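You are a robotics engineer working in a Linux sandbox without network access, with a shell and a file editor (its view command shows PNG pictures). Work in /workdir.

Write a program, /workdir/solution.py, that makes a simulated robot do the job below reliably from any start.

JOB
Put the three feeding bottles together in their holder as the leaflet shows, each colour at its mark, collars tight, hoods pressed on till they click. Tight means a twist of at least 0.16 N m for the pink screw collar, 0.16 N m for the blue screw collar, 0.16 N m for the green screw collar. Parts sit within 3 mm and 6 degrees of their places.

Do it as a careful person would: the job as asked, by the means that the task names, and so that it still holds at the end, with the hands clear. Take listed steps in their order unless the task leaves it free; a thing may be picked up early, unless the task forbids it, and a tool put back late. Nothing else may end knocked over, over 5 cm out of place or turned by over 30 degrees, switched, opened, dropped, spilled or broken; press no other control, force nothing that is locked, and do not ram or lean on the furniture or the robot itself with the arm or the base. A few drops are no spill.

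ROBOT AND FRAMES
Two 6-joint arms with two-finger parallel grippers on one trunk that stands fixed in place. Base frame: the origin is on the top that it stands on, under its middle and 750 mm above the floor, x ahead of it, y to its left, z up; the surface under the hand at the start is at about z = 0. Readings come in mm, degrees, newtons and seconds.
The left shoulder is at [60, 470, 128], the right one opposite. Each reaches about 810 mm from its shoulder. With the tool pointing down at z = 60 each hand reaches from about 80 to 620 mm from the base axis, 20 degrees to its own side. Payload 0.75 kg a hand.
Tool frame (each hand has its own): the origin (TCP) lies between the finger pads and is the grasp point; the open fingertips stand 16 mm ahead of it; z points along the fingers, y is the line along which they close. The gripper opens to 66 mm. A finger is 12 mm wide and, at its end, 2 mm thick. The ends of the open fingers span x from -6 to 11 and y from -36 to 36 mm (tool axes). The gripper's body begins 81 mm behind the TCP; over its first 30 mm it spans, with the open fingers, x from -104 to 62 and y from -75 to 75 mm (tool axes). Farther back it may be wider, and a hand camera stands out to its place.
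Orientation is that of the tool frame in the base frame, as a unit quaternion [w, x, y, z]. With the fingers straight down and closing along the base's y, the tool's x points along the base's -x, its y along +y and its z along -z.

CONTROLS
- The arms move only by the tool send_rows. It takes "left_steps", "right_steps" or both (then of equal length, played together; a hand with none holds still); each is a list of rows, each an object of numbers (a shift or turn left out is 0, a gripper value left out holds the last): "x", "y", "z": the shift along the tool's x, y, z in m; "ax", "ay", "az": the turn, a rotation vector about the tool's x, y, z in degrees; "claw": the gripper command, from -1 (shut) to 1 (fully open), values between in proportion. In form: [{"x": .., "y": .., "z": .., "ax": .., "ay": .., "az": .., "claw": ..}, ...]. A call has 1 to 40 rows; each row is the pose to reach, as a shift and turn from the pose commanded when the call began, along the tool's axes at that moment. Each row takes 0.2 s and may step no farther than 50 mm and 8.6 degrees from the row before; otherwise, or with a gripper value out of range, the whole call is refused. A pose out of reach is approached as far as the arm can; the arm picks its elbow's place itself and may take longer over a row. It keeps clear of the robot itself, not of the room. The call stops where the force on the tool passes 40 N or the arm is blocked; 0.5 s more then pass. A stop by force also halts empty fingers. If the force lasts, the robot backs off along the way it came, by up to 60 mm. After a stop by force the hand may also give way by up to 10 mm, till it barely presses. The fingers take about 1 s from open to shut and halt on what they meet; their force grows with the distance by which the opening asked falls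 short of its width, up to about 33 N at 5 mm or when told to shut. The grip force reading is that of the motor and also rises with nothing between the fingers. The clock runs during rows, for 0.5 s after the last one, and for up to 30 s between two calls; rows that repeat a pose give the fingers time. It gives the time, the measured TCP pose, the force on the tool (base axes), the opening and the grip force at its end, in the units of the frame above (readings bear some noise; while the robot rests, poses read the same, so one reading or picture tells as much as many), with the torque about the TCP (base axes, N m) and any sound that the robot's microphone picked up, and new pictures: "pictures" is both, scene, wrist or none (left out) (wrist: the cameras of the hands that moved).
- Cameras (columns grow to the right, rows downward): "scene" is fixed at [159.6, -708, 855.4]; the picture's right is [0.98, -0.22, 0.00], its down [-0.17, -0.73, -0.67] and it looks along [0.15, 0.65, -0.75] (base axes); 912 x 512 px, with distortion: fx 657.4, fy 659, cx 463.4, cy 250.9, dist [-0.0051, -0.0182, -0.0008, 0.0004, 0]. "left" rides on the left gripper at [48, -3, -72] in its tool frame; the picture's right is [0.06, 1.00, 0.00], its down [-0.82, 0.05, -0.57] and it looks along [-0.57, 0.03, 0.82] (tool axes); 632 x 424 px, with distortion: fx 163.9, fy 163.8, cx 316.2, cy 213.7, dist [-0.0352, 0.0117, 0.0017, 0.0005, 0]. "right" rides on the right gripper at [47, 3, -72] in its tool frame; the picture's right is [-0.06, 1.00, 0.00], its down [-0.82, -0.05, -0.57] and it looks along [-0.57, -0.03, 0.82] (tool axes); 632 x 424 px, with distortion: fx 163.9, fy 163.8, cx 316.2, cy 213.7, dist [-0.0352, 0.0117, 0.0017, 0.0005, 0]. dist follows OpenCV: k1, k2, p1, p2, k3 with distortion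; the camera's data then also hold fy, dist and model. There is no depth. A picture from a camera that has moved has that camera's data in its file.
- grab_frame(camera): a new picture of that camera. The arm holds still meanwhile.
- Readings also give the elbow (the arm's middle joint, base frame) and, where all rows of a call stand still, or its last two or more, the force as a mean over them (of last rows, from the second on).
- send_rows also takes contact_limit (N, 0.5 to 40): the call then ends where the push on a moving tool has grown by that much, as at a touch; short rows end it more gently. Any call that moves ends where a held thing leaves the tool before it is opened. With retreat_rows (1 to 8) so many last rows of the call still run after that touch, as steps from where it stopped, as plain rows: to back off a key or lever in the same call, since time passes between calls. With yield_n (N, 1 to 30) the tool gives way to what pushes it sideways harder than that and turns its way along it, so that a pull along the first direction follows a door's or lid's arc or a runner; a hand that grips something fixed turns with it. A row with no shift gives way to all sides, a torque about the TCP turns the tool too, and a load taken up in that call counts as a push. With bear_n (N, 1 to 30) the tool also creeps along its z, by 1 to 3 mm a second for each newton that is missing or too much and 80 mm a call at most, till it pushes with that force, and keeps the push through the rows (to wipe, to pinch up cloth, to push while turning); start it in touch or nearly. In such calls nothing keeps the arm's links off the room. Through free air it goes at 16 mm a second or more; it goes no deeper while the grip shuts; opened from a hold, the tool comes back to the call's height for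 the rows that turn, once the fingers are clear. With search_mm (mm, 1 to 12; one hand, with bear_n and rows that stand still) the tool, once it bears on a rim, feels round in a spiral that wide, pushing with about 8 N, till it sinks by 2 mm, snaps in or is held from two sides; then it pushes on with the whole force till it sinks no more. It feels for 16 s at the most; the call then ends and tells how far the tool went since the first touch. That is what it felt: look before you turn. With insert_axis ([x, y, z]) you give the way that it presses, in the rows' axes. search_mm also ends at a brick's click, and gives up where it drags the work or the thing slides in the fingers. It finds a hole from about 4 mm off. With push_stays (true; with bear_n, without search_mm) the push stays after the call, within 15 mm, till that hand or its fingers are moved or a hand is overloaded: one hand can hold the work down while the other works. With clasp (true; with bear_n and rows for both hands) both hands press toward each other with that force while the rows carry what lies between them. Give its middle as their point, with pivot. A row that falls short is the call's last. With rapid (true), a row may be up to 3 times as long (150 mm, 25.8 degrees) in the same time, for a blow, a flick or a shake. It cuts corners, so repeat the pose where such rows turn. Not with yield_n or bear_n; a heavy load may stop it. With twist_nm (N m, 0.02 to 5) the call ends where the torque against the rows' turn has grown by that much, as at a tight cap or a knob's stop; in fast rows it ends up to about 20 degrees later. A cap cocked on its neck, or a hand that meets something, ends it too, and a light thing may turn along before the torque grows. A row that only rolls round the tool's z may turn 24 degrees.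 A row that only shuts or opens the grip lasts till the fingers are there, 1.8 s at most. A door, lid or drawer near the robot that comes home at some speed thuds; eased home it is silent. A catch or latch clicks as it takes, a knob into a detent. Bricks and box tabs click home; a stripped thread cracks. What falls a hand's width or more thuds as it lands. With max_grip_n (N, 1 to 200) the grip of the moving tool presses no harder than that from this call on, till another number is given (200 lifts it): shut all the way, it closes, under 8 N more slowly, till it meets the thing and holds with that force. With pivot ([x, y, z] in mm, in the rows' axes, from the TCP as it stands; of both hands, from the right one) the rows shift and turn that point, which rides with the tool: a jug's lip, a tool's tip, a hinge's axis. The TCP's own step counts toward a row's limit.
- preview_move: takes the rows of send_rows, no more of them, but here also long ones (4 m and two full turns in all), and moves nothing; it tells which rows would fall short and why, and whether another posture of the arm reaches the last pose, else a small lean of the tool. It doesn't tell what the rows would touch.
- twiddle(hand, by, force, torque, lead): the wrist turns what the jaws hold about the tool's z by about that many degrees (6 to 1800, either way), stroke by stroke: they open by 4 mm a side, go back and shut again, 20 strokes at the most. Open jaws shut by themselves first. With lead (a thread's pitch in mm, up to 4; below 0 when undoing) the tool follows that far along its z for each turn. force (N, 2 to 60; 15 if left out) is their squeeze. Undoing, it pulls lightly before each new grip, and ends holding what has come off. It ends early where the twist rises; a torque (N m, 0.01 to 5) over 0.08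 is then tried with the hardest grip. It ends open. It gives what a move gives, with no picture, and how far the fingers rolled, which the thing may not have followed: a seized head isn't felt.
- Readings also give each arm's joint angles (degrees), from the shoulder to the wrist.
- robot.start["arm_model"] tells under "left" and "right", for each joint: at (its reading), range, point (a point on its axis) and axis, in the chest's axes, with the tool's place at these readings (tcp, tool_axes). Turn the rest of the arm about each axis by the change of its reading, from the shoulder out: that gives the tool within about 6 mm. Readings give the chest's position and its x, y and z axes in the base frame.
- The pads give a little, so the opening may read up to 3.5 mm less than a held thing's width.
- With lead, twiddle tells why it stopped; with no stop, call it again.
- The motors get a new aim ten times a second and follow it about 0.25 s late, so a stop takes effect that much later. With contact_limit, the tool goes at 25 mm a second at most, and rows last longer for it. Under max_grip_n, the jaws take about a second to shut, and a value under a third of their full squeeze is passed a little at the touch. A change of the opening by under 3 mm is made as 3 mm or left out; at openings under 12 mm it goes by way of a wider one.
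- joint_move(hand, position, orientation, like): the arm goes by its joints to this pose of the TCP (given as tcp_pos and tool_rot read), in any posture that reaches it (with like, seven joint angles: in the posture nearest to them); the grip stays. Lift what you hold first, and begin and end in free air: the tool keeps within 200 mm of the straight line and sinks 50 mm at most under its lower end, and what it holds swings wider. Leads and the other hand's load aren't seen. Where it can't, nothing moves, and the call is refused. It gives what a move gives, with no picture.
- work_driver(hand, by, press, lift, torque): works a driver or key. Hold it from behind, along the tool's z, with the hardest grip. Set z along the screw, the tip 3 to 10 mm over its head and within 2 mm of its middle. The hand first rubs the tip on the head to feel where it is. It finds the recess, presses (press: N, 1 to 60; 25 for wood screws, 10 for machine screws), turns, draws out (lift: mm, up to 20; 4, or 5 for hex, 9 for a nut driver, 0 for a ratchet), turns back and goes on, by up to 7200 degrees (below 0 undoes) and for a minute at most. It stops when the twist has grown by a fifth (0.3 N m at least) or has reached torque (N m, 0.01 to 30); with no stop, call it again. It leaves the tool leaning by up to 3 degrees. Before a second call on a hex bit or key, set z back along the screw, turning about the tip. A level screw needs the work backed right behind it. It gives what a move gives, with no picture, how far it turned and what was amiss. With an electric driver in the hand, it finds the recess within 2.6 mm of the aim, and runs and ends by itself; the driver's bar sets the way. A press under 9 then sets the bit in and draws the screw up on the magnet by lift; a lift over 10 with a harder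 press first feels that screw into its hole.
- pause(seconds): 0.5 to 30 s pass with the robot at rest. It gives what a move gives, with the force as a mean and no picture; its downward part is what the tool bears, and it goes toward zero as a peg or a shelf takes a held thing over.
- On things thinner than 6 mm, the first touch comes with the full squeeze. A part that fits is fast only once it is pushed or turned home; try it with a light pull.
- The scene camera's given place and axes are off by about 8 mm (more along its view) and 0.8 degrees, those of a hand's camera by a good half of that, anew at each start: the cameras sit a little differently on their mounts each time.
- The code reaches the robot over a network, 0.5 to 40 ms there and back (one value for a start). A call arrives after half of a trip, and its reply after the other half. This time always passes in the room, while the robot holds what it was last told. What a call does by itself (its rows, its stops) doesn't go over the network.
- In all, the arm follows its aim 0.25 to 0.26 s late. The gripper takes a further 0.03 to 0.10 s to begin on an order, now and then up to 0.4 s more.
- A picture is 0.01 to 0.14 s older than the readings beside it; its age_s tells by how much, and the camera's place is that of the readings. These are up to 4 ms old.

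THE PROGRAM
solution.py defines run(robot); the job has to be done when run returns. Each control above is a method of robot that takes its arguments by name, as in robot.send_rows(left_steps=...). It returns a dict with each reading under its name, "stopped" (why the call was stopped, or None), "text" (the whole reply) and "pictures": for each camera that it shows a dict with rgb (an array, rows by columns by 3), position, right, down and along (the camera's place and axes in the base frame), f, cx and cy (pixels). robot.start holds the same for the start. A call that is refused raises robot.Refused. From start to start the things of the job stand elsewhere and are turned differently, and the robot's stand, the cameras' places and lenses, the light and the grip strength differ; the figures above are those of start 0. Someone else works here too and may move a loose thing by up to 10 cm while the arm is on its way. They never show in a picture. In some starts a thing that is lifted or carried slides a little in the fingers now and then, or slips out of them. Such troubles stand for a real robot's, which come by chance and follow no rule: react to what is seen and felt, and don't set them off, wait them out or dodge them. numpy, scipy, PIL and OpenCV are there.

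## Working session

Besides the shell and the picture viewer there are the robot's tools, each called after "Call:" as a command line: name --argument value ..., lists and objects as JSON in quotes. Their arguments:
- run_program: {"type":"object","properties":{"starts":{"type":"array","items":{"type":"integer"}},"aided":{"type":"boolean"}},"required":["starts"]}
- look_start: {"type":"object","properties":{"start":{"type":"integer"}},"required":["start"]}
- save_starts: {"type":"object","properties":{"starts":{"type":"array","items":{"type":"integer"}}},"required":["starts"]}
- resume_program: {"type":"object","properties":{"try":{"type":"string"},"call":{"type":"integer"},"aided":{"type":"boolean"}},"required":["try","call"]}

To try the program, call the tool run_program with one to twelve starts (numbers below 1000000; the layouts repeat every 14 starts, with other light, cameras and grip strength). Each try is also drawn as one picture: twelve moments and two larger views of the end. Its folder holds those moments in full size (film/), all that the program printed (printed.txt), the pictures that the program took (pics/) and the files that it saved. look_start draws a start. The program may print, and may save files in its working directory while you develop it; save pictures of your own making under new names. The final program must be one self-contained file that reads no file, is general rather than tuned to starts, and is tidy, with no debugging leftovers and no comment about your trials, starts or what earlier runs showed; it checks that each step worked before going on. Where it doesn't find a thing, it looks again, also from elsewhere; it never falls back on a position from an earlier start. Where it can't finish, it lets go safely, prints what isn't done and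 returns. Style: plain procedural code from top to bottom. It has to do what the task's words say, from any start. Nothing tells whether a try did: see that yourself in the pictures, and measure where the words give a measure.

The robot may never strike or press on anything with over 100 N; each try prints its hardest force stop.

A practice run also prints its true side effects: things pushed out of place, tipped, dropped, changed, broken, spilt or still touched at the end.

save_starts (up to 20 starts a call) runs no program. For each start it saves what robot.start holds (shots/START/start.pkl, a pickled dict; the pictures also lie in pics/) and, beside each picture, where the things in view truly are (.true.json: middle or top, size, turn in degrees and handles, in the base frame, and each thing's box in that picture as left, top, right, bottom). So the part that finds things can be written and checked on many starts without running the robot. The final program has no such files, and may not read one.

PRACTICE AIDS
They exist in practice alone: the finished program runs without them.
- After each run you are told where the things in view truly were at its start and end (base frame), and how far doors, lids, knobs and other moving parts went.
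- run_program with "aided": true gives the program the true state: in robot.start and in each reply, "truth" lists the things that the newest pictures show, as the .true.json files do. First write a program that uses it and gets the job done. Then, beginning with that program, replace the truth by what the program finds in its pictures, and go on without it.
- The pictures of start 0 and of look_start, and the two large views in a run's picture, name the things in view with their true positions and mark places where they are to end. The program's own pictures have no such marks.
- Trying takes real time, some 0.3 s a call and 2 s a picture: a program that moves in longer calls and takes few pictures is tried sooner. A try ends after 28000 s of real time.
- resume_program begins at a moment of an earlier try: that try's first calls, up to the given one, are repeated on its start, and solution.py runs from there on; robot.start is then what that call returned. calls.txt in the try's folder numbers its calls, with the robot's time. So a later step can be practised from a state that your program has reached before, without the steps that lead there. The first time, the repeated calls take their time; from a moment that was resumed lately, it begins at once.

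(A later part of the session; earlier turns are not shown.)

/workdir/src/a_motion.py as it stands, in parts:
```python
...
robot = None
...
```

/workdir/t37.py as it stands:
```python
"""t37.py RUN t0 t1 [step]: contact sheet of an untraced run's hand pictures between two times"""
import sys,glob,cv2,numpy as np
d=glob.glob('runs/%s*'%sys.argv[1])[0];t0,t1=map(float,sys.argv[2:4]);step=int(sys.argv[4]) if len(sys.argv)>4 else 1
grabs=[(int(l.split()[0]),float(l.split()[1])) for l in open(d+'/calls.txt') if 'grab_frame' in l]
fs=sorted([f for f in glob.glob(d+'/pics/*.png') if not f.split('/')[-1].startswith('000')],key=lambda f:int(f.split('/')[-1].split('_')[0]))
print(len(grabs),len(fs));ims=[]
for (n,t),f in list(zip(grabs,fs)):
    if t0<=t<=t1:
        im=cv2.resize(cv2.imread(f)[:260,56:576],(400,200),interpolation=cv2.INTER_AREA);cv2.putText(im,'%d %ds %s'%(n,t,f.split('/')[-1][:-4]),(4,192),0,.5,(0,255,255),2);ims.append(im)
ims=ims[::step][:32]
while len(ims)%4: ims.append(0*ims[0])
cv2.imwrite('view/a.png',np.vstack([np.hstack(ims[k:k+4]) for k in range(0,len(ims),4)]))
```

View /workdir/runs/042_start716/film.png

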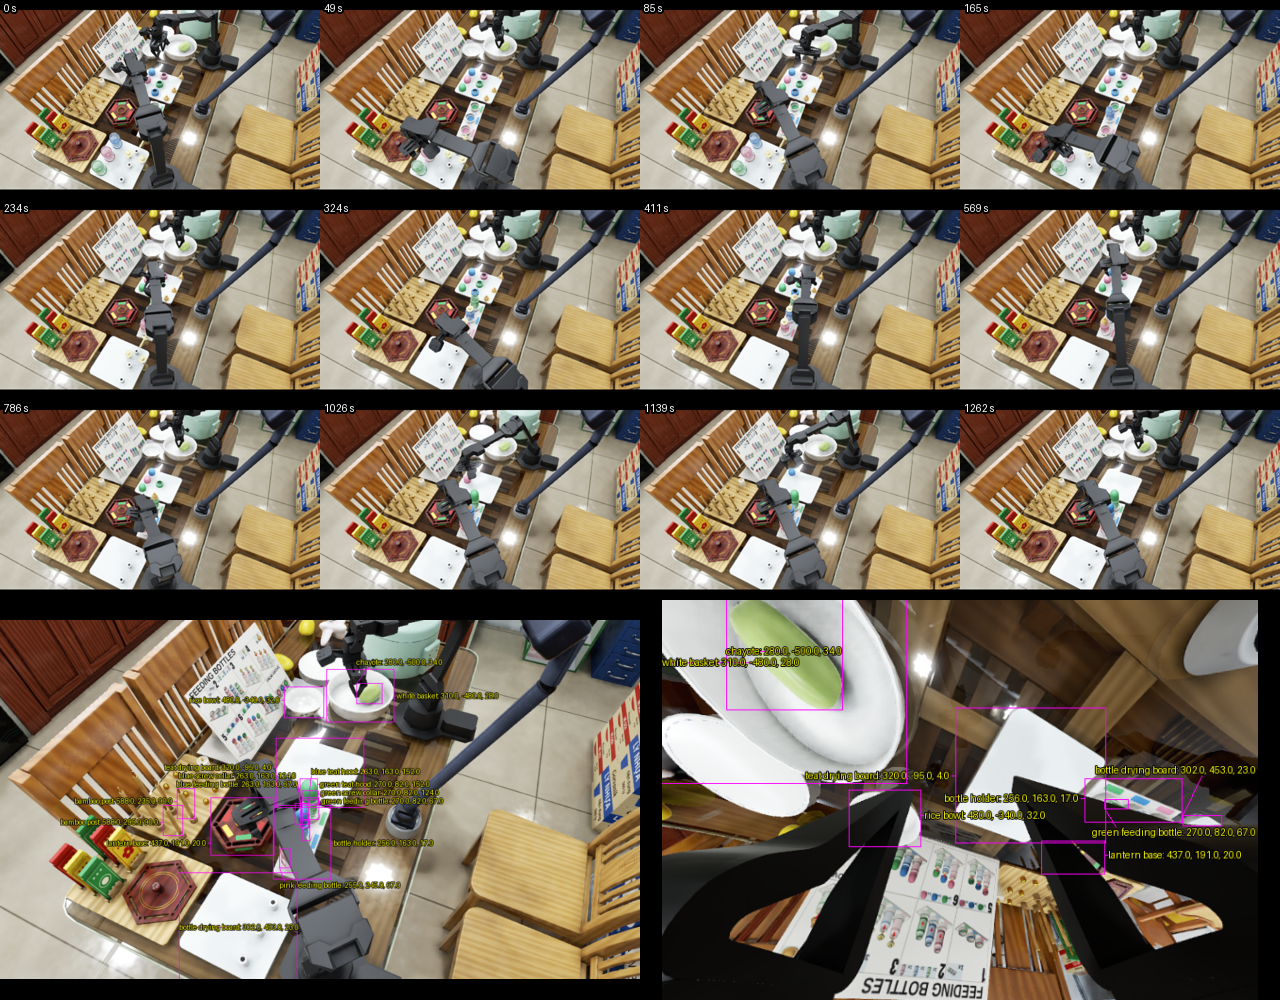

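View /workdir/runs/042_start717/film.png

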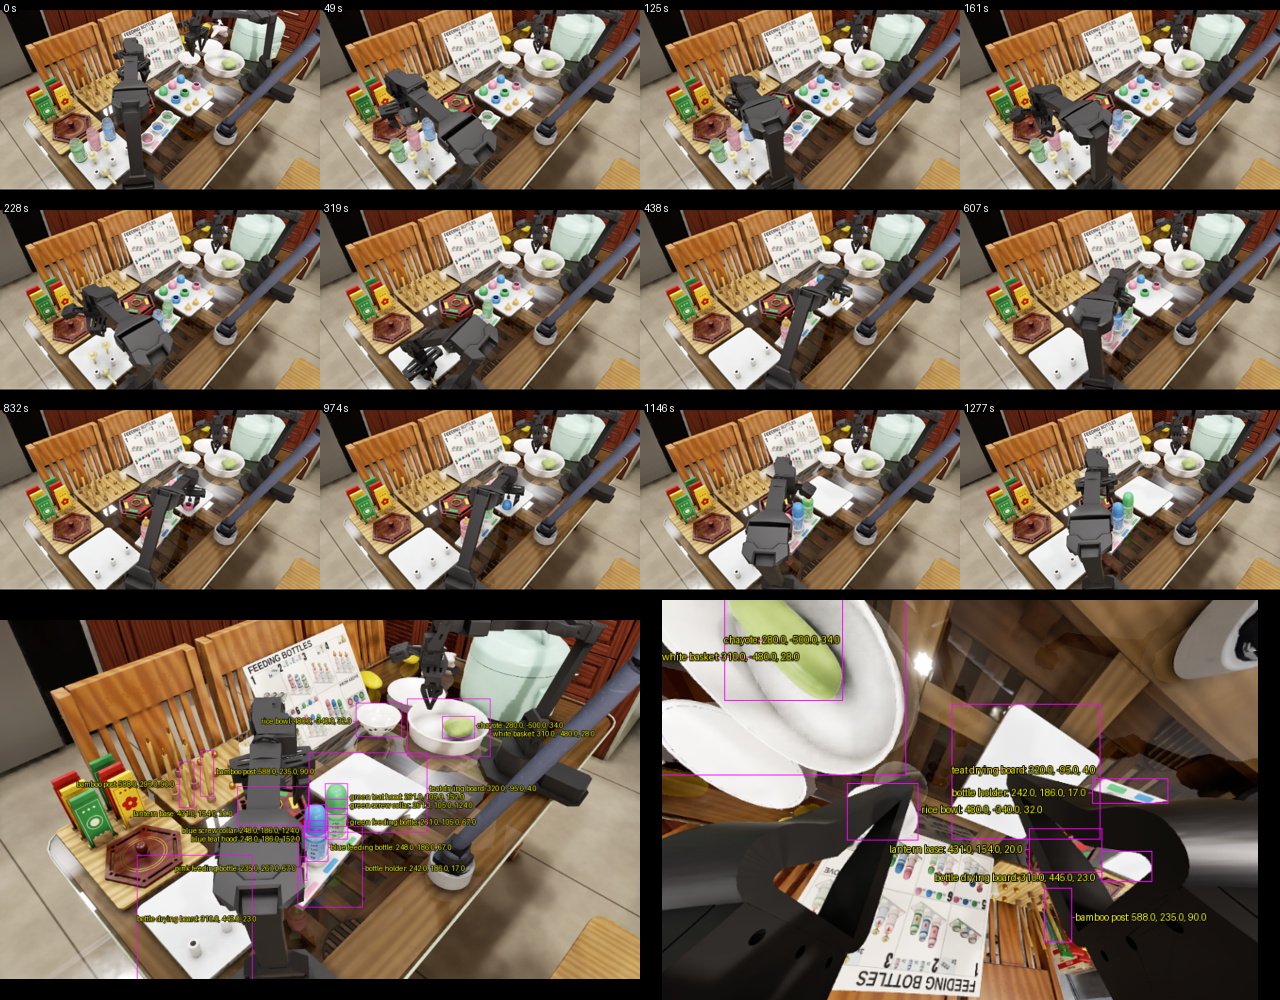

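```bash
cd /workdir && tail -n 5 runs/042_start716/calls.txt runs/042_start717/calls.txt && cat > solution.py <<'E'
def run(robot):
    r = robot.grab_frame(camera='left')
    for t in r.get('truth', []):
        if any(k in t['name'] for k in ('collar', 'hood', 'feeding', 'tube', 'rubber')):
            print(t['name'], t['centre'], 'tilt', t.get('tilt'))
E
python3 - <<'E'
import cv2,numpy as np,glob
ims=[]
for d in sorted(glob.glob('/workdir/runs/042_*')):
    fs=sorted(glob.glob(d+'/pics/*left.png'),key=lambda f:int(f.split('/')[-1].split('_')[0]))
    im=cv2.resize(cv2.imread(fs[-3])[:260,56:576],(520,260));cv2.putText(im,d[-3:],(4,250),0,.7,(0,255,255),2);ims.append(im)
cv2.imwrite('/workdir/view/b.png',np.vstack([np.hstack(ims[k:k+3]) for k in range(0,12,3)]))
E
python3 t37.py 042_start710 85 330 1
```

```text
==> runs/042_start716/calls.txt <==
755 1255.0 s grab_frame
756 1259.1 s send_rows
757 1259.1 s grab_frame
758 1261.3 s send_rows
759 1262.4 s send_rows

==> runs/042_start717/calls.txt <==
801 1270.2 s grab_frame
802 1274.2 s send_rows
803 1274.3 s grab_frame
804 1276.3 s send_rows
805 1277.5 s send_rows
150 150
```

View /workdir/view/b.png

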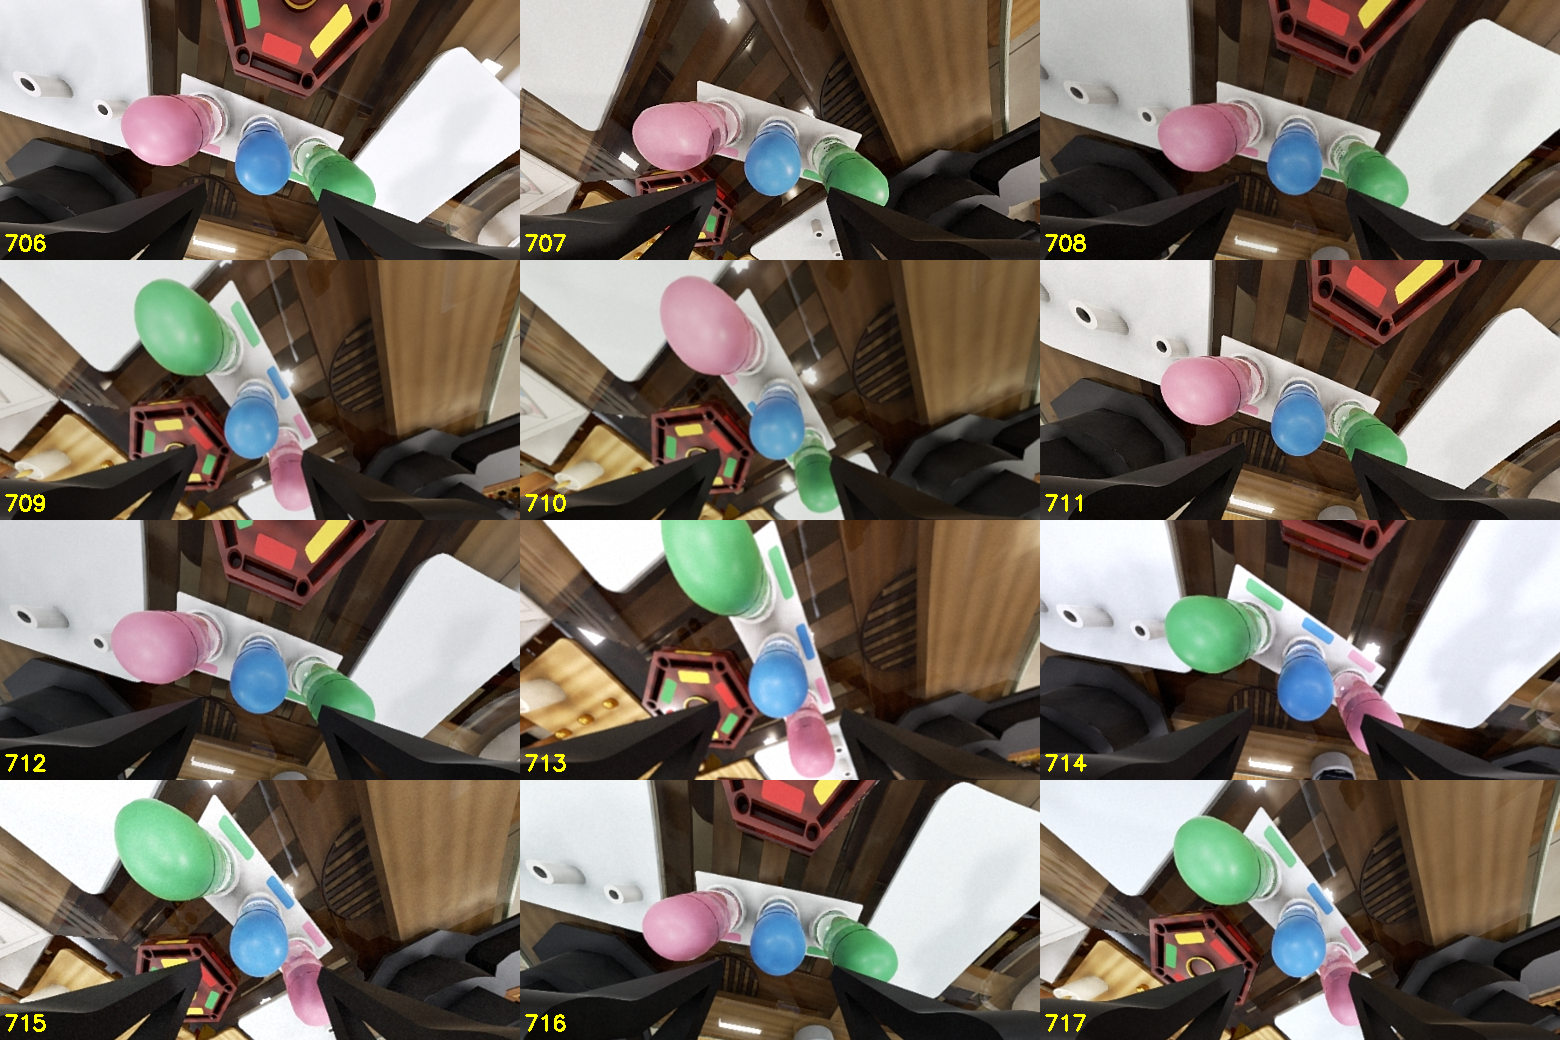

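View /workdir/view/a.png

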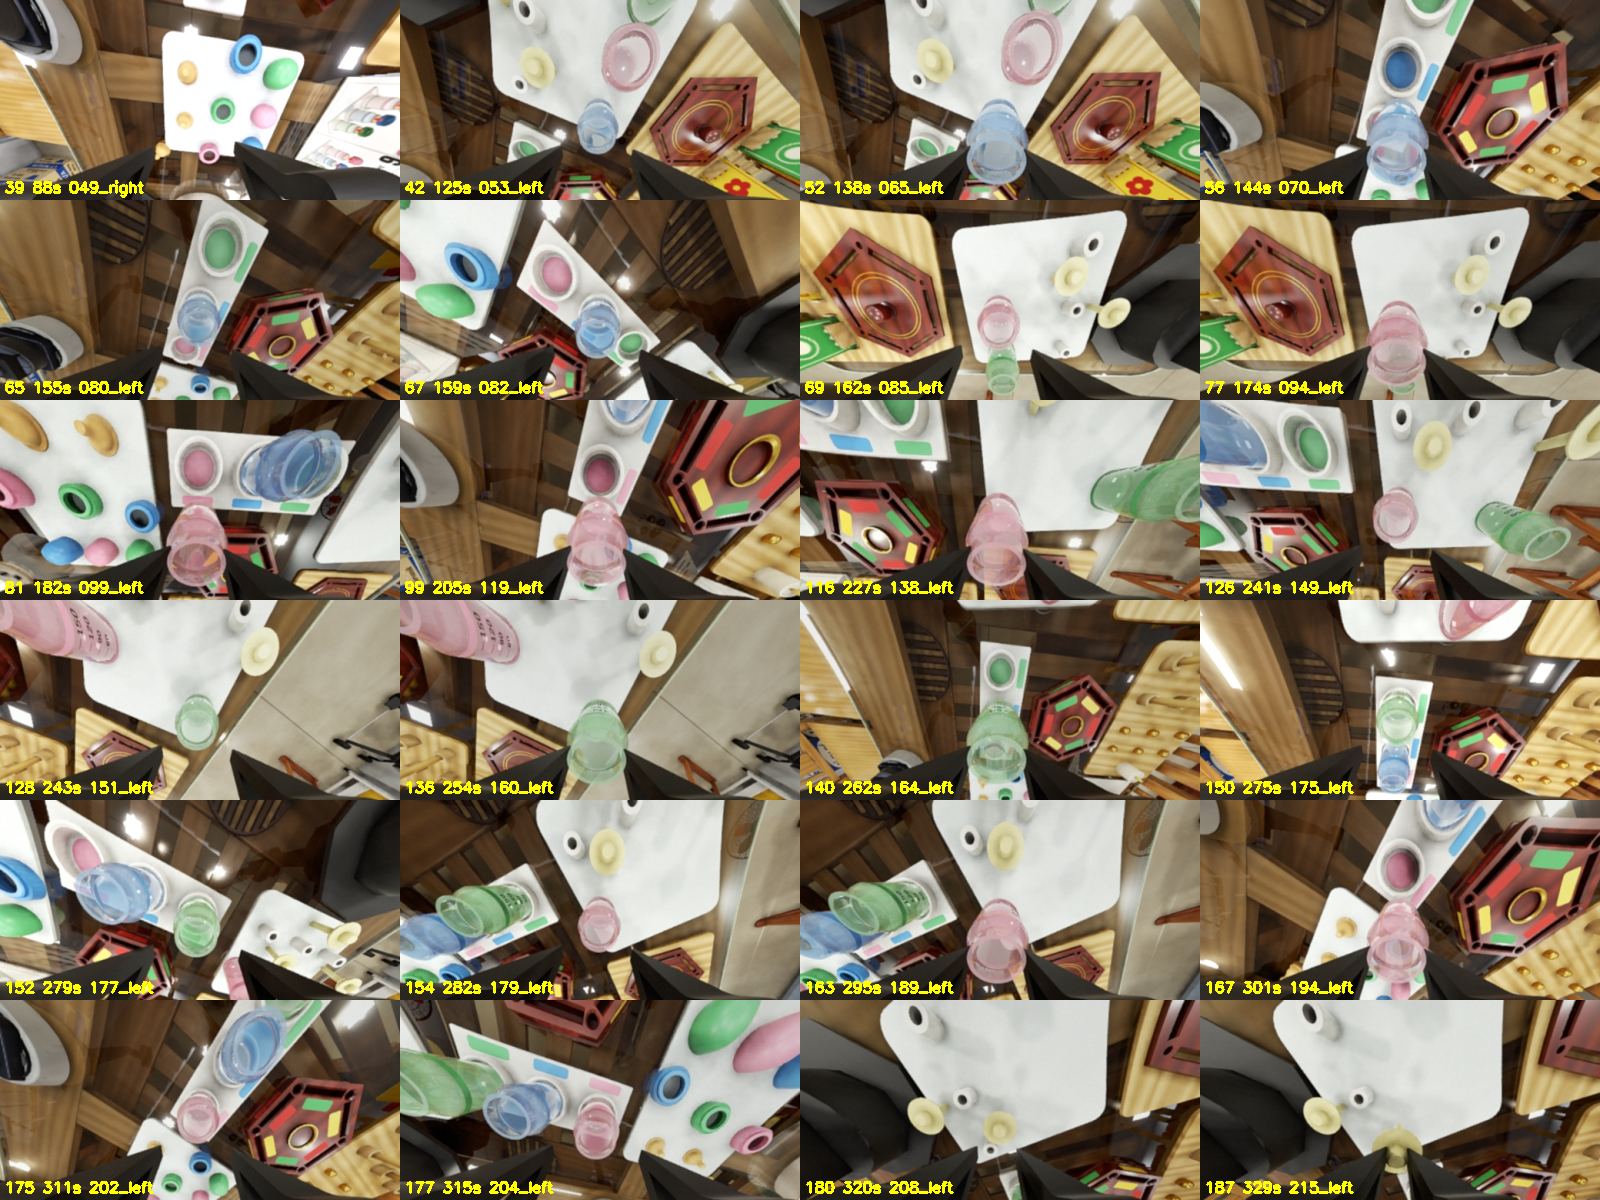

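Call:
resume_program --try "042_start716" --call 757 --aided true

```text
start 716: the program ran to its end; ended at 1259 s after 1 calls; force stops 0; side effects: none; picture: runs/043_start716/film.png
truly, at the start (base frame, mm): bottle holder middle [256.0, 164.0, 17.0], turned -85.0 degrees; pink feeding bottle middle [362.0, 451.0, 64.0], turned -91.0 degrees; air vent tube middle [265.0, 412.0, 45.0], turned -173.0 degrees; rubber teat middle [231.0, -7.0, 28.0], turned -20.0 degrees; blue feeding bottle middle [361.0, 377.0, 64.0], turned -91.0 degrees; air vent tube middle [189.0, 410.0, 45.0], turned 168.0 degrees; rubber teat middle [208.0, -85.0, 28.0], turned 44.0 degrees; green feeding bottle middle [364.0, 526.0, 64.0], turned -91.0 degrees; air vent tube middle [239.0, 309.0, 19.0], turned 100.0 degrees; rubber teat middle [206.0, -220.0, 25.0], turned -67.0 degrees; pink screw collar middle [315.0, -170.0, 21.0], turned -90.0 degrees; pink teat hood middle [405.0, -95.0, 29.0], turned -90.0 degrees; blue screw collar middle [315.0, -20.0, 21.0], turned -90.0 degrees; blue teat hood middle [405.0, -170.0, 29.0], turned -90.0 degrees; green screw collar middle [315.0, -95.0, 21.0], turned -90.0 degrees; green teat hood middle [405.0, -20.0, 29.0], turned -90.0 degrees
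truly, at the end (base frame, mm): bottle holder middle [256.0, 163.0, 17.0], turned -85.0 degrees; pink feeding bottle middle [255.0, 245.0, 67.0], turned 122.0 degrees; blue feeding bottle middle [263.0, 163.0, 67.0], turned -177.0 degrees; green feeding bottle middle [270.0, 82.0, 67.0], turned -153.0 degrees; pink screw collar middle [255.0, 245.0, 124.0], turned 116.0 degrees; pink teat hood middle [255.0, 245.0, 152.0], turned -64.0 degrees; blue screw collar middle [263.0, 163.0, 124.0], turned 76.0 degrees; blue teat hood middle [263.0, 163.0, 152.0], turned -124.0 degrees; green screw collar middle [270.0, 82.0, 124.0], turned 58.0 degrees; green teat hood middle [270.0, 82.0, 152.0], turned -104.0 degrees; teat drying board middle [320.0, -95.0, 4.0], turned -90.0 degrees; lantern base middle [437.0, 191.0, 20.0], turned -91.0 degrees; chayote middle [280.0, -500.0, 34.0], turned -130.0 degrees; rice bowl middle [480.0, -340.0, 32.0], turned -90.0 degrees; white basket middle [310.0, -480.0, 28.0], turned -90.0 degrees; gold bead middle [588.0, 113.0, 18.0], turned 0.0 degrees
pink feeding bottle [255.0, 245.0, 67.0] tilt 0
air vent tube [255.0, 246.0, 100.0] tilt 0
rubber teat [255.0, 245.0, 145.0] tilt 0
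blue feeding bottle [263.0, 163.0, 67.0] tilt 0
air vent tube [262.0, 163.0, 100.0] tilt 0
rubber teat [263.0, 164.0, 145.0] tilt 0
green feeding bottle [270.0, 82.0, 67.0] tilt 0
air vent tube [270.0, 82.0, 100.0] tilt 0
rubber teat [270.0, 81.0, 145.0] tilt 0
pink screw collar [255.0, 245.0, 124.0] tilt 0
pink teat hood [255.0, 245.0, 152.0] tilt 0
blue screw collar [263.0, 163.0, 124.0] tilt 0
blue teat hood [263.0, 163.0, 152.0] tilt 0
green screw collar [270.0, 82.0, 124.0] tilt 0
green teat hood [270.0, 82.0, 152.0] tilt 0
```

Call:
resume_program --try "042_start717" --call 803 --aided true

```text
start 717: the program ran to its end; ended at 1274 s after 1 calls; force stops 0; side effects: none; picture: runs/044_start717/film.png
truly, at the start (base frame, mm): bottle holder middle [242.0, 186.0, 17.0], turned -81.0 degrees; pink feeding bottle middle [370.0, 445.0, 64.0], turned -90.0 degrees; air vent tube middle [309.0, 429.0, 45.0], turned 81.0 degrees; rubber teat middle [232.0, -20.0, 28.0], turned -90.0 degrees; blue feeding bottle middle [370.0, 370.0, 64.0], turned -90.0 degrees; air vent tube middle [307.0, 494.0, 45.0], turned 106.0 degrees; rubber teat middle [226.0, -78.0, 28.0], turned -79.0 degrees; green feeding bottle middle [370.0, 520.0, 64.0], turned -90.0 degrees; air vent tube middle [211.0, 493.0, 20.0], turned 89.0 degrees; rubber teat middle [214.0, -203.0, 28.0], turned 161.0 degrees; pink screw collar middle [303.0, -185.0, 21.0], turned 100.0 degrees; pink teat hood middle [405.0, -95.0, 29.0], turned -90.0 degrees; blue screw collar middle [315.0, -20.0, 21.0], turned -90.0 degrees; blue teat hood middle [405.0, -170.0, 29.0], turned -90.0 degrees; green screw collar middle [315.0, -95.0, 21.0], turned -90.0 degrees; green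 teat hood middle [405.0, -20.0, 29.0], turned -90.0 degrees
truly, at the end (base frame, mm): bottle holder middle [242.0, 186.0, 17.0], turned -81.0 degrees; pink feeding bottle middle [235.0, 267.0, 67.0], turned -147.0 degrees; blue feeding bottle middle [248.0, 186.0, 67.0], turned -167.0 degrees; green feeding bottle middle [261.0, 105.0, 67.0], turned -160.0 degrees; pink screw collar middle [235.0, 267.0, 124.0], turned -113.0 degrees; pink teat hood middle [235.0, 267.0, 151.0], turned -98.0 degrees; blue screw collar middle [248.0, 186.0, 124.0], turned 67.0 degrees; blue teat hood middle [248.0, 186.0, 152.0], turned -99.0 degrees; green screw collar middle [261.0, 105.0, 124.0], turned 62.0 degrees; green teat hood middle [261.0, 105.0, 152.0], turned -102.0 degrees; lantern base middle [431.0, 154.0, 20.0], turned -90.0 degrees; teat drying board middle [320.0, -95.0, 4.0], turned -90.0 degrees; rice bowl middle [480.0, -340.0, 32.0], turned -90.0 degrees; chayote middle [280.0, -500.0, 34.0], turned -130.0 degrees; white basket middle [310.0, -480.0, 28.0], turned -90.0 degrees; bamboo post middle [588.0, 235.0, 90.0], turned 0.0 degrees
pink feeding bottle [235.0, 267.0, 67.0] tilt 0
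air vent tube [235.0, 268.0, 100.0] tilt 0
rubber teat [235.0, 268.0, 145.0] tilt 0
blue feeding bottle [248.0, 186.0, 67.0] tilt 0
air vent tube [248.0, 186.0, 100.0] tilt 0
rubber teat [248.0, 187.0, 145.0] tilt 0
green feeding bottle [261.0, 105.0, 67.0] tilt 0
air vent tube [261.0, 105.0, 100.0] tilt 0
rubber teat [261.0, 105.0, 145.0] tilt 0
pink screw collar [235.0, 267.0, 124.0] tilt 0
pink teat hood [235.0, 267.0, 151.0] tilt 0
blue screw collar [248.0, 186.0, 124.0] tilt 0
blue teat hood [248.0, 186.0, 152.0] tilt 0
green screw collar [261.0, 105.0, 124.0] tilt 0
green teat hood [261.0, 105.0, 152.0] tilt 0
```

```bash
cd /workdir && cp sol_042.py solution.py && cmp solution.py runs/042_start717/solution.py && python3 -m py_compile solution.py && wc -l solution.py
python3 - <<'E'
import cv2,numpy as np,glob
for run,t0,t1 in (('706',900,1290),('712',850,1220),('714',540,900)):
    d='/workdir/runs/042_start'+run
    grabs=[(int(l.split()[0]),float(l.split()[1])) for l in open(d+'/calls.txt') if 'grab_frame' in l]
    fs=sorted([f for f in glob.glob(d+'/pics/*.png') if not f.split('/')[-1].startswith('000')],key=lambda f:int(f.split('/')[-1].split('_')[0]))
    ims=[]
    for (n,t),f in zip(grabs,fs):
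        if t0<=t<=t1:
            im=cv2.resize(cv2.imread(f)[:260,96:536],(270,160),interpolation=cv2.INTER_AREA);cv2.putText(im,'%d %ds %s'%(n,t,f.split('_')[-1][0]),(4,154),0,.5,(0,255,255),2);ims.append(im)
    ims=ims[:48]
    while len(ims)%6: ims.append(0*ims[0])
    cv2.imwrite('/workdir/view/c%s.png'%run,np.vstack([np.hstack(ims[k:k+6]) for k in range(0,len(ims),6)]))
E
```

```text
1933 solution.py
```

View /workdir/view/c706.png

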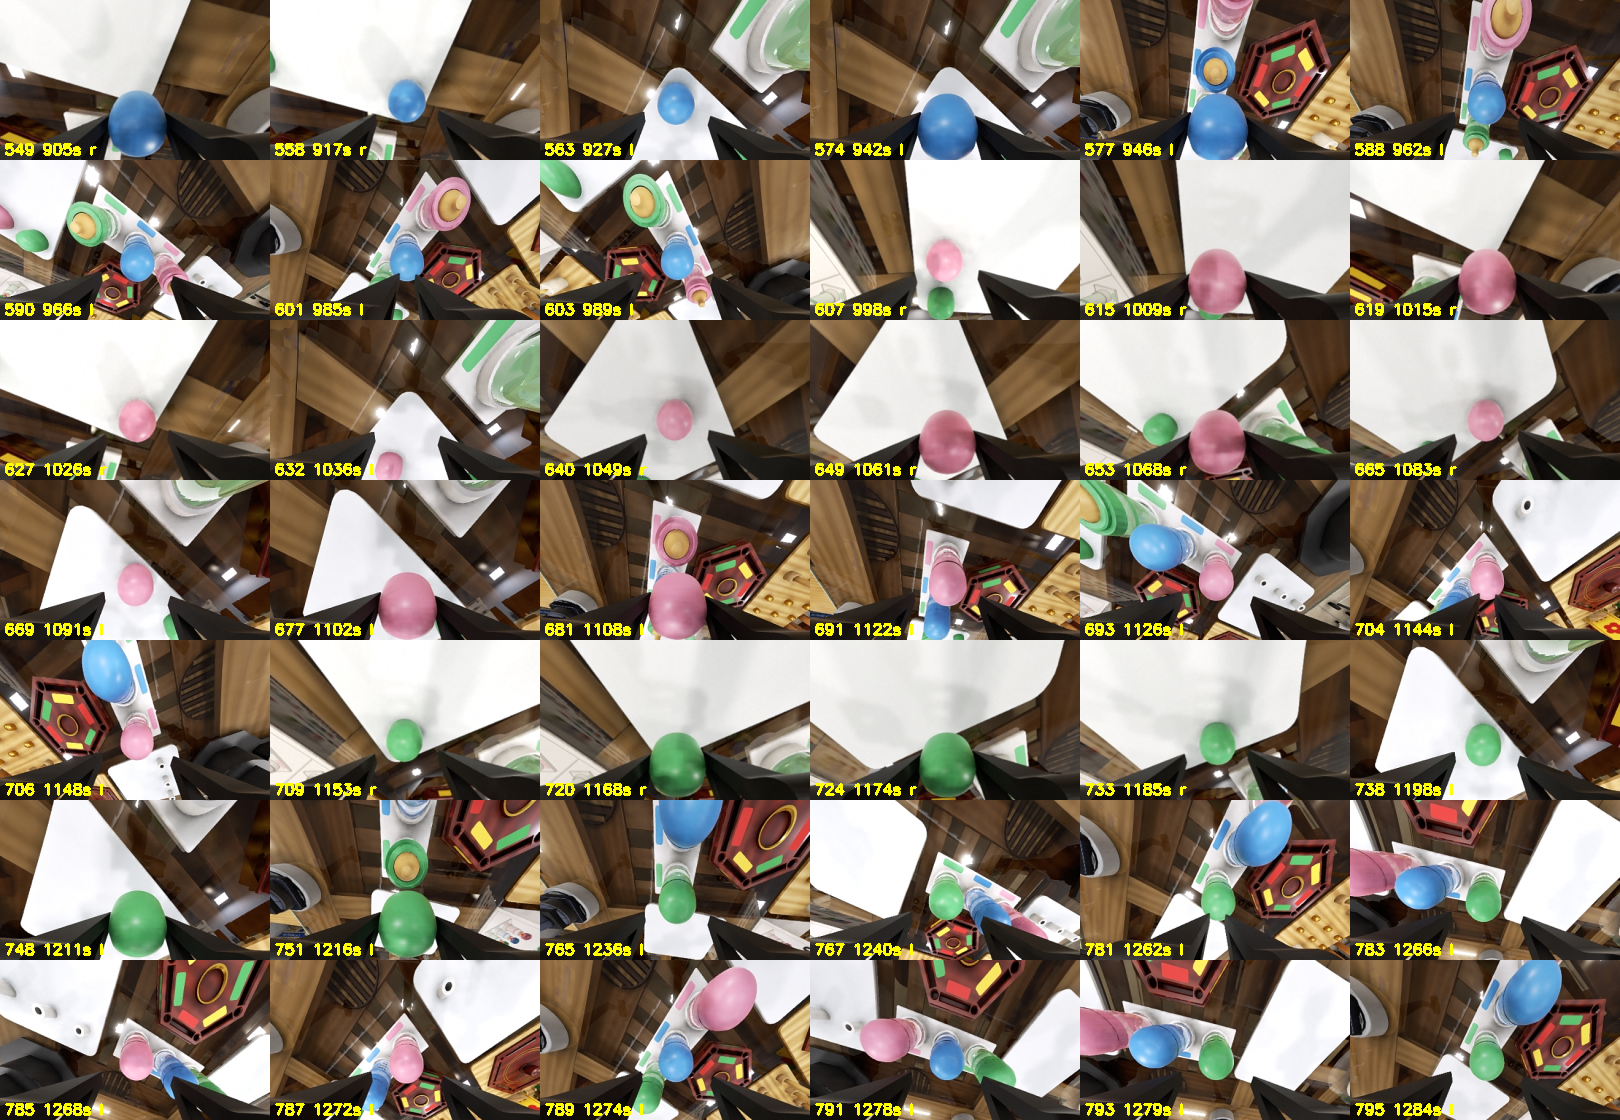

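View /workdir/view/c712.png

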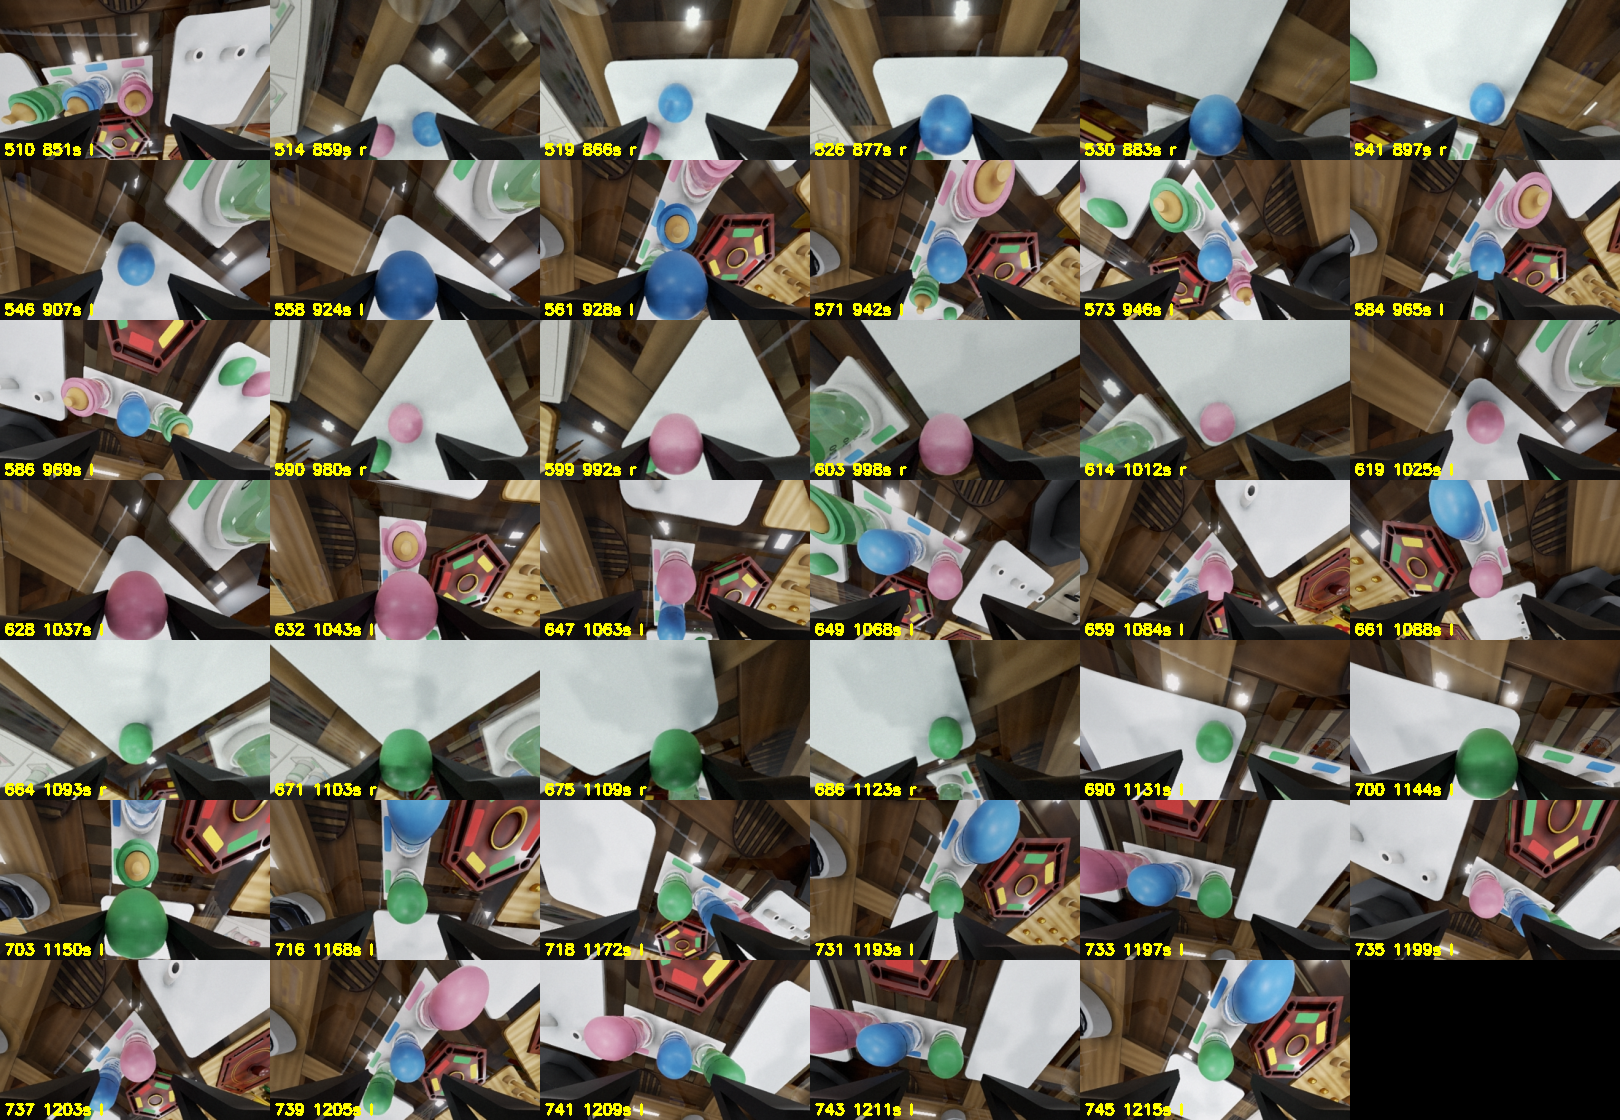

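View /workdir/view/c714.png

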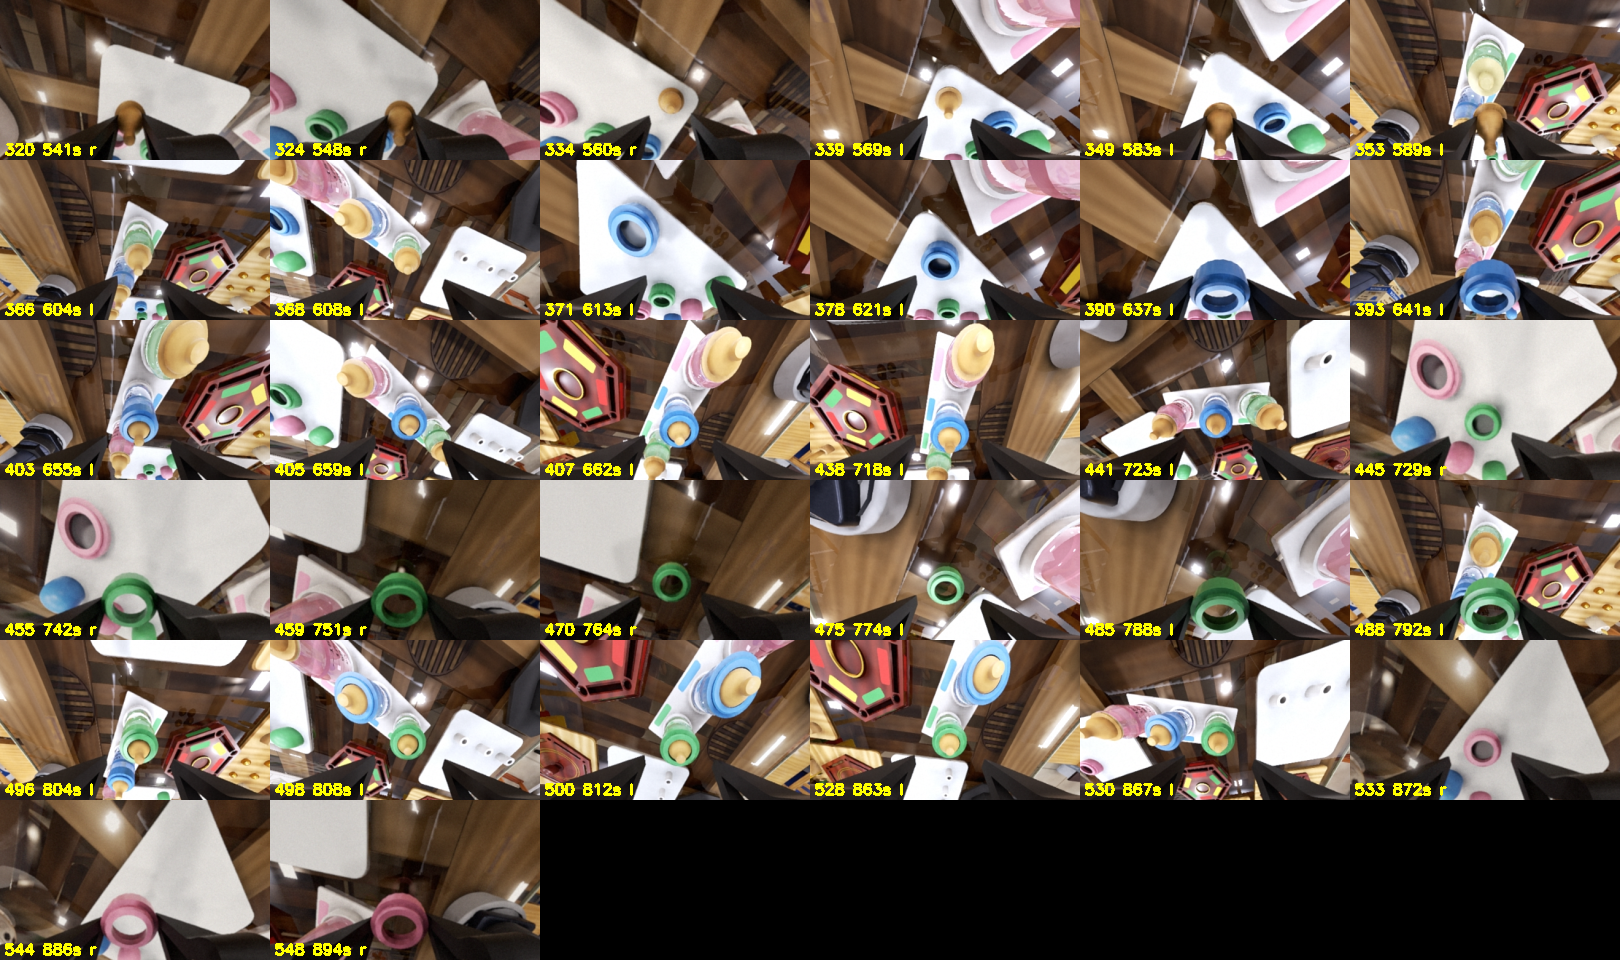

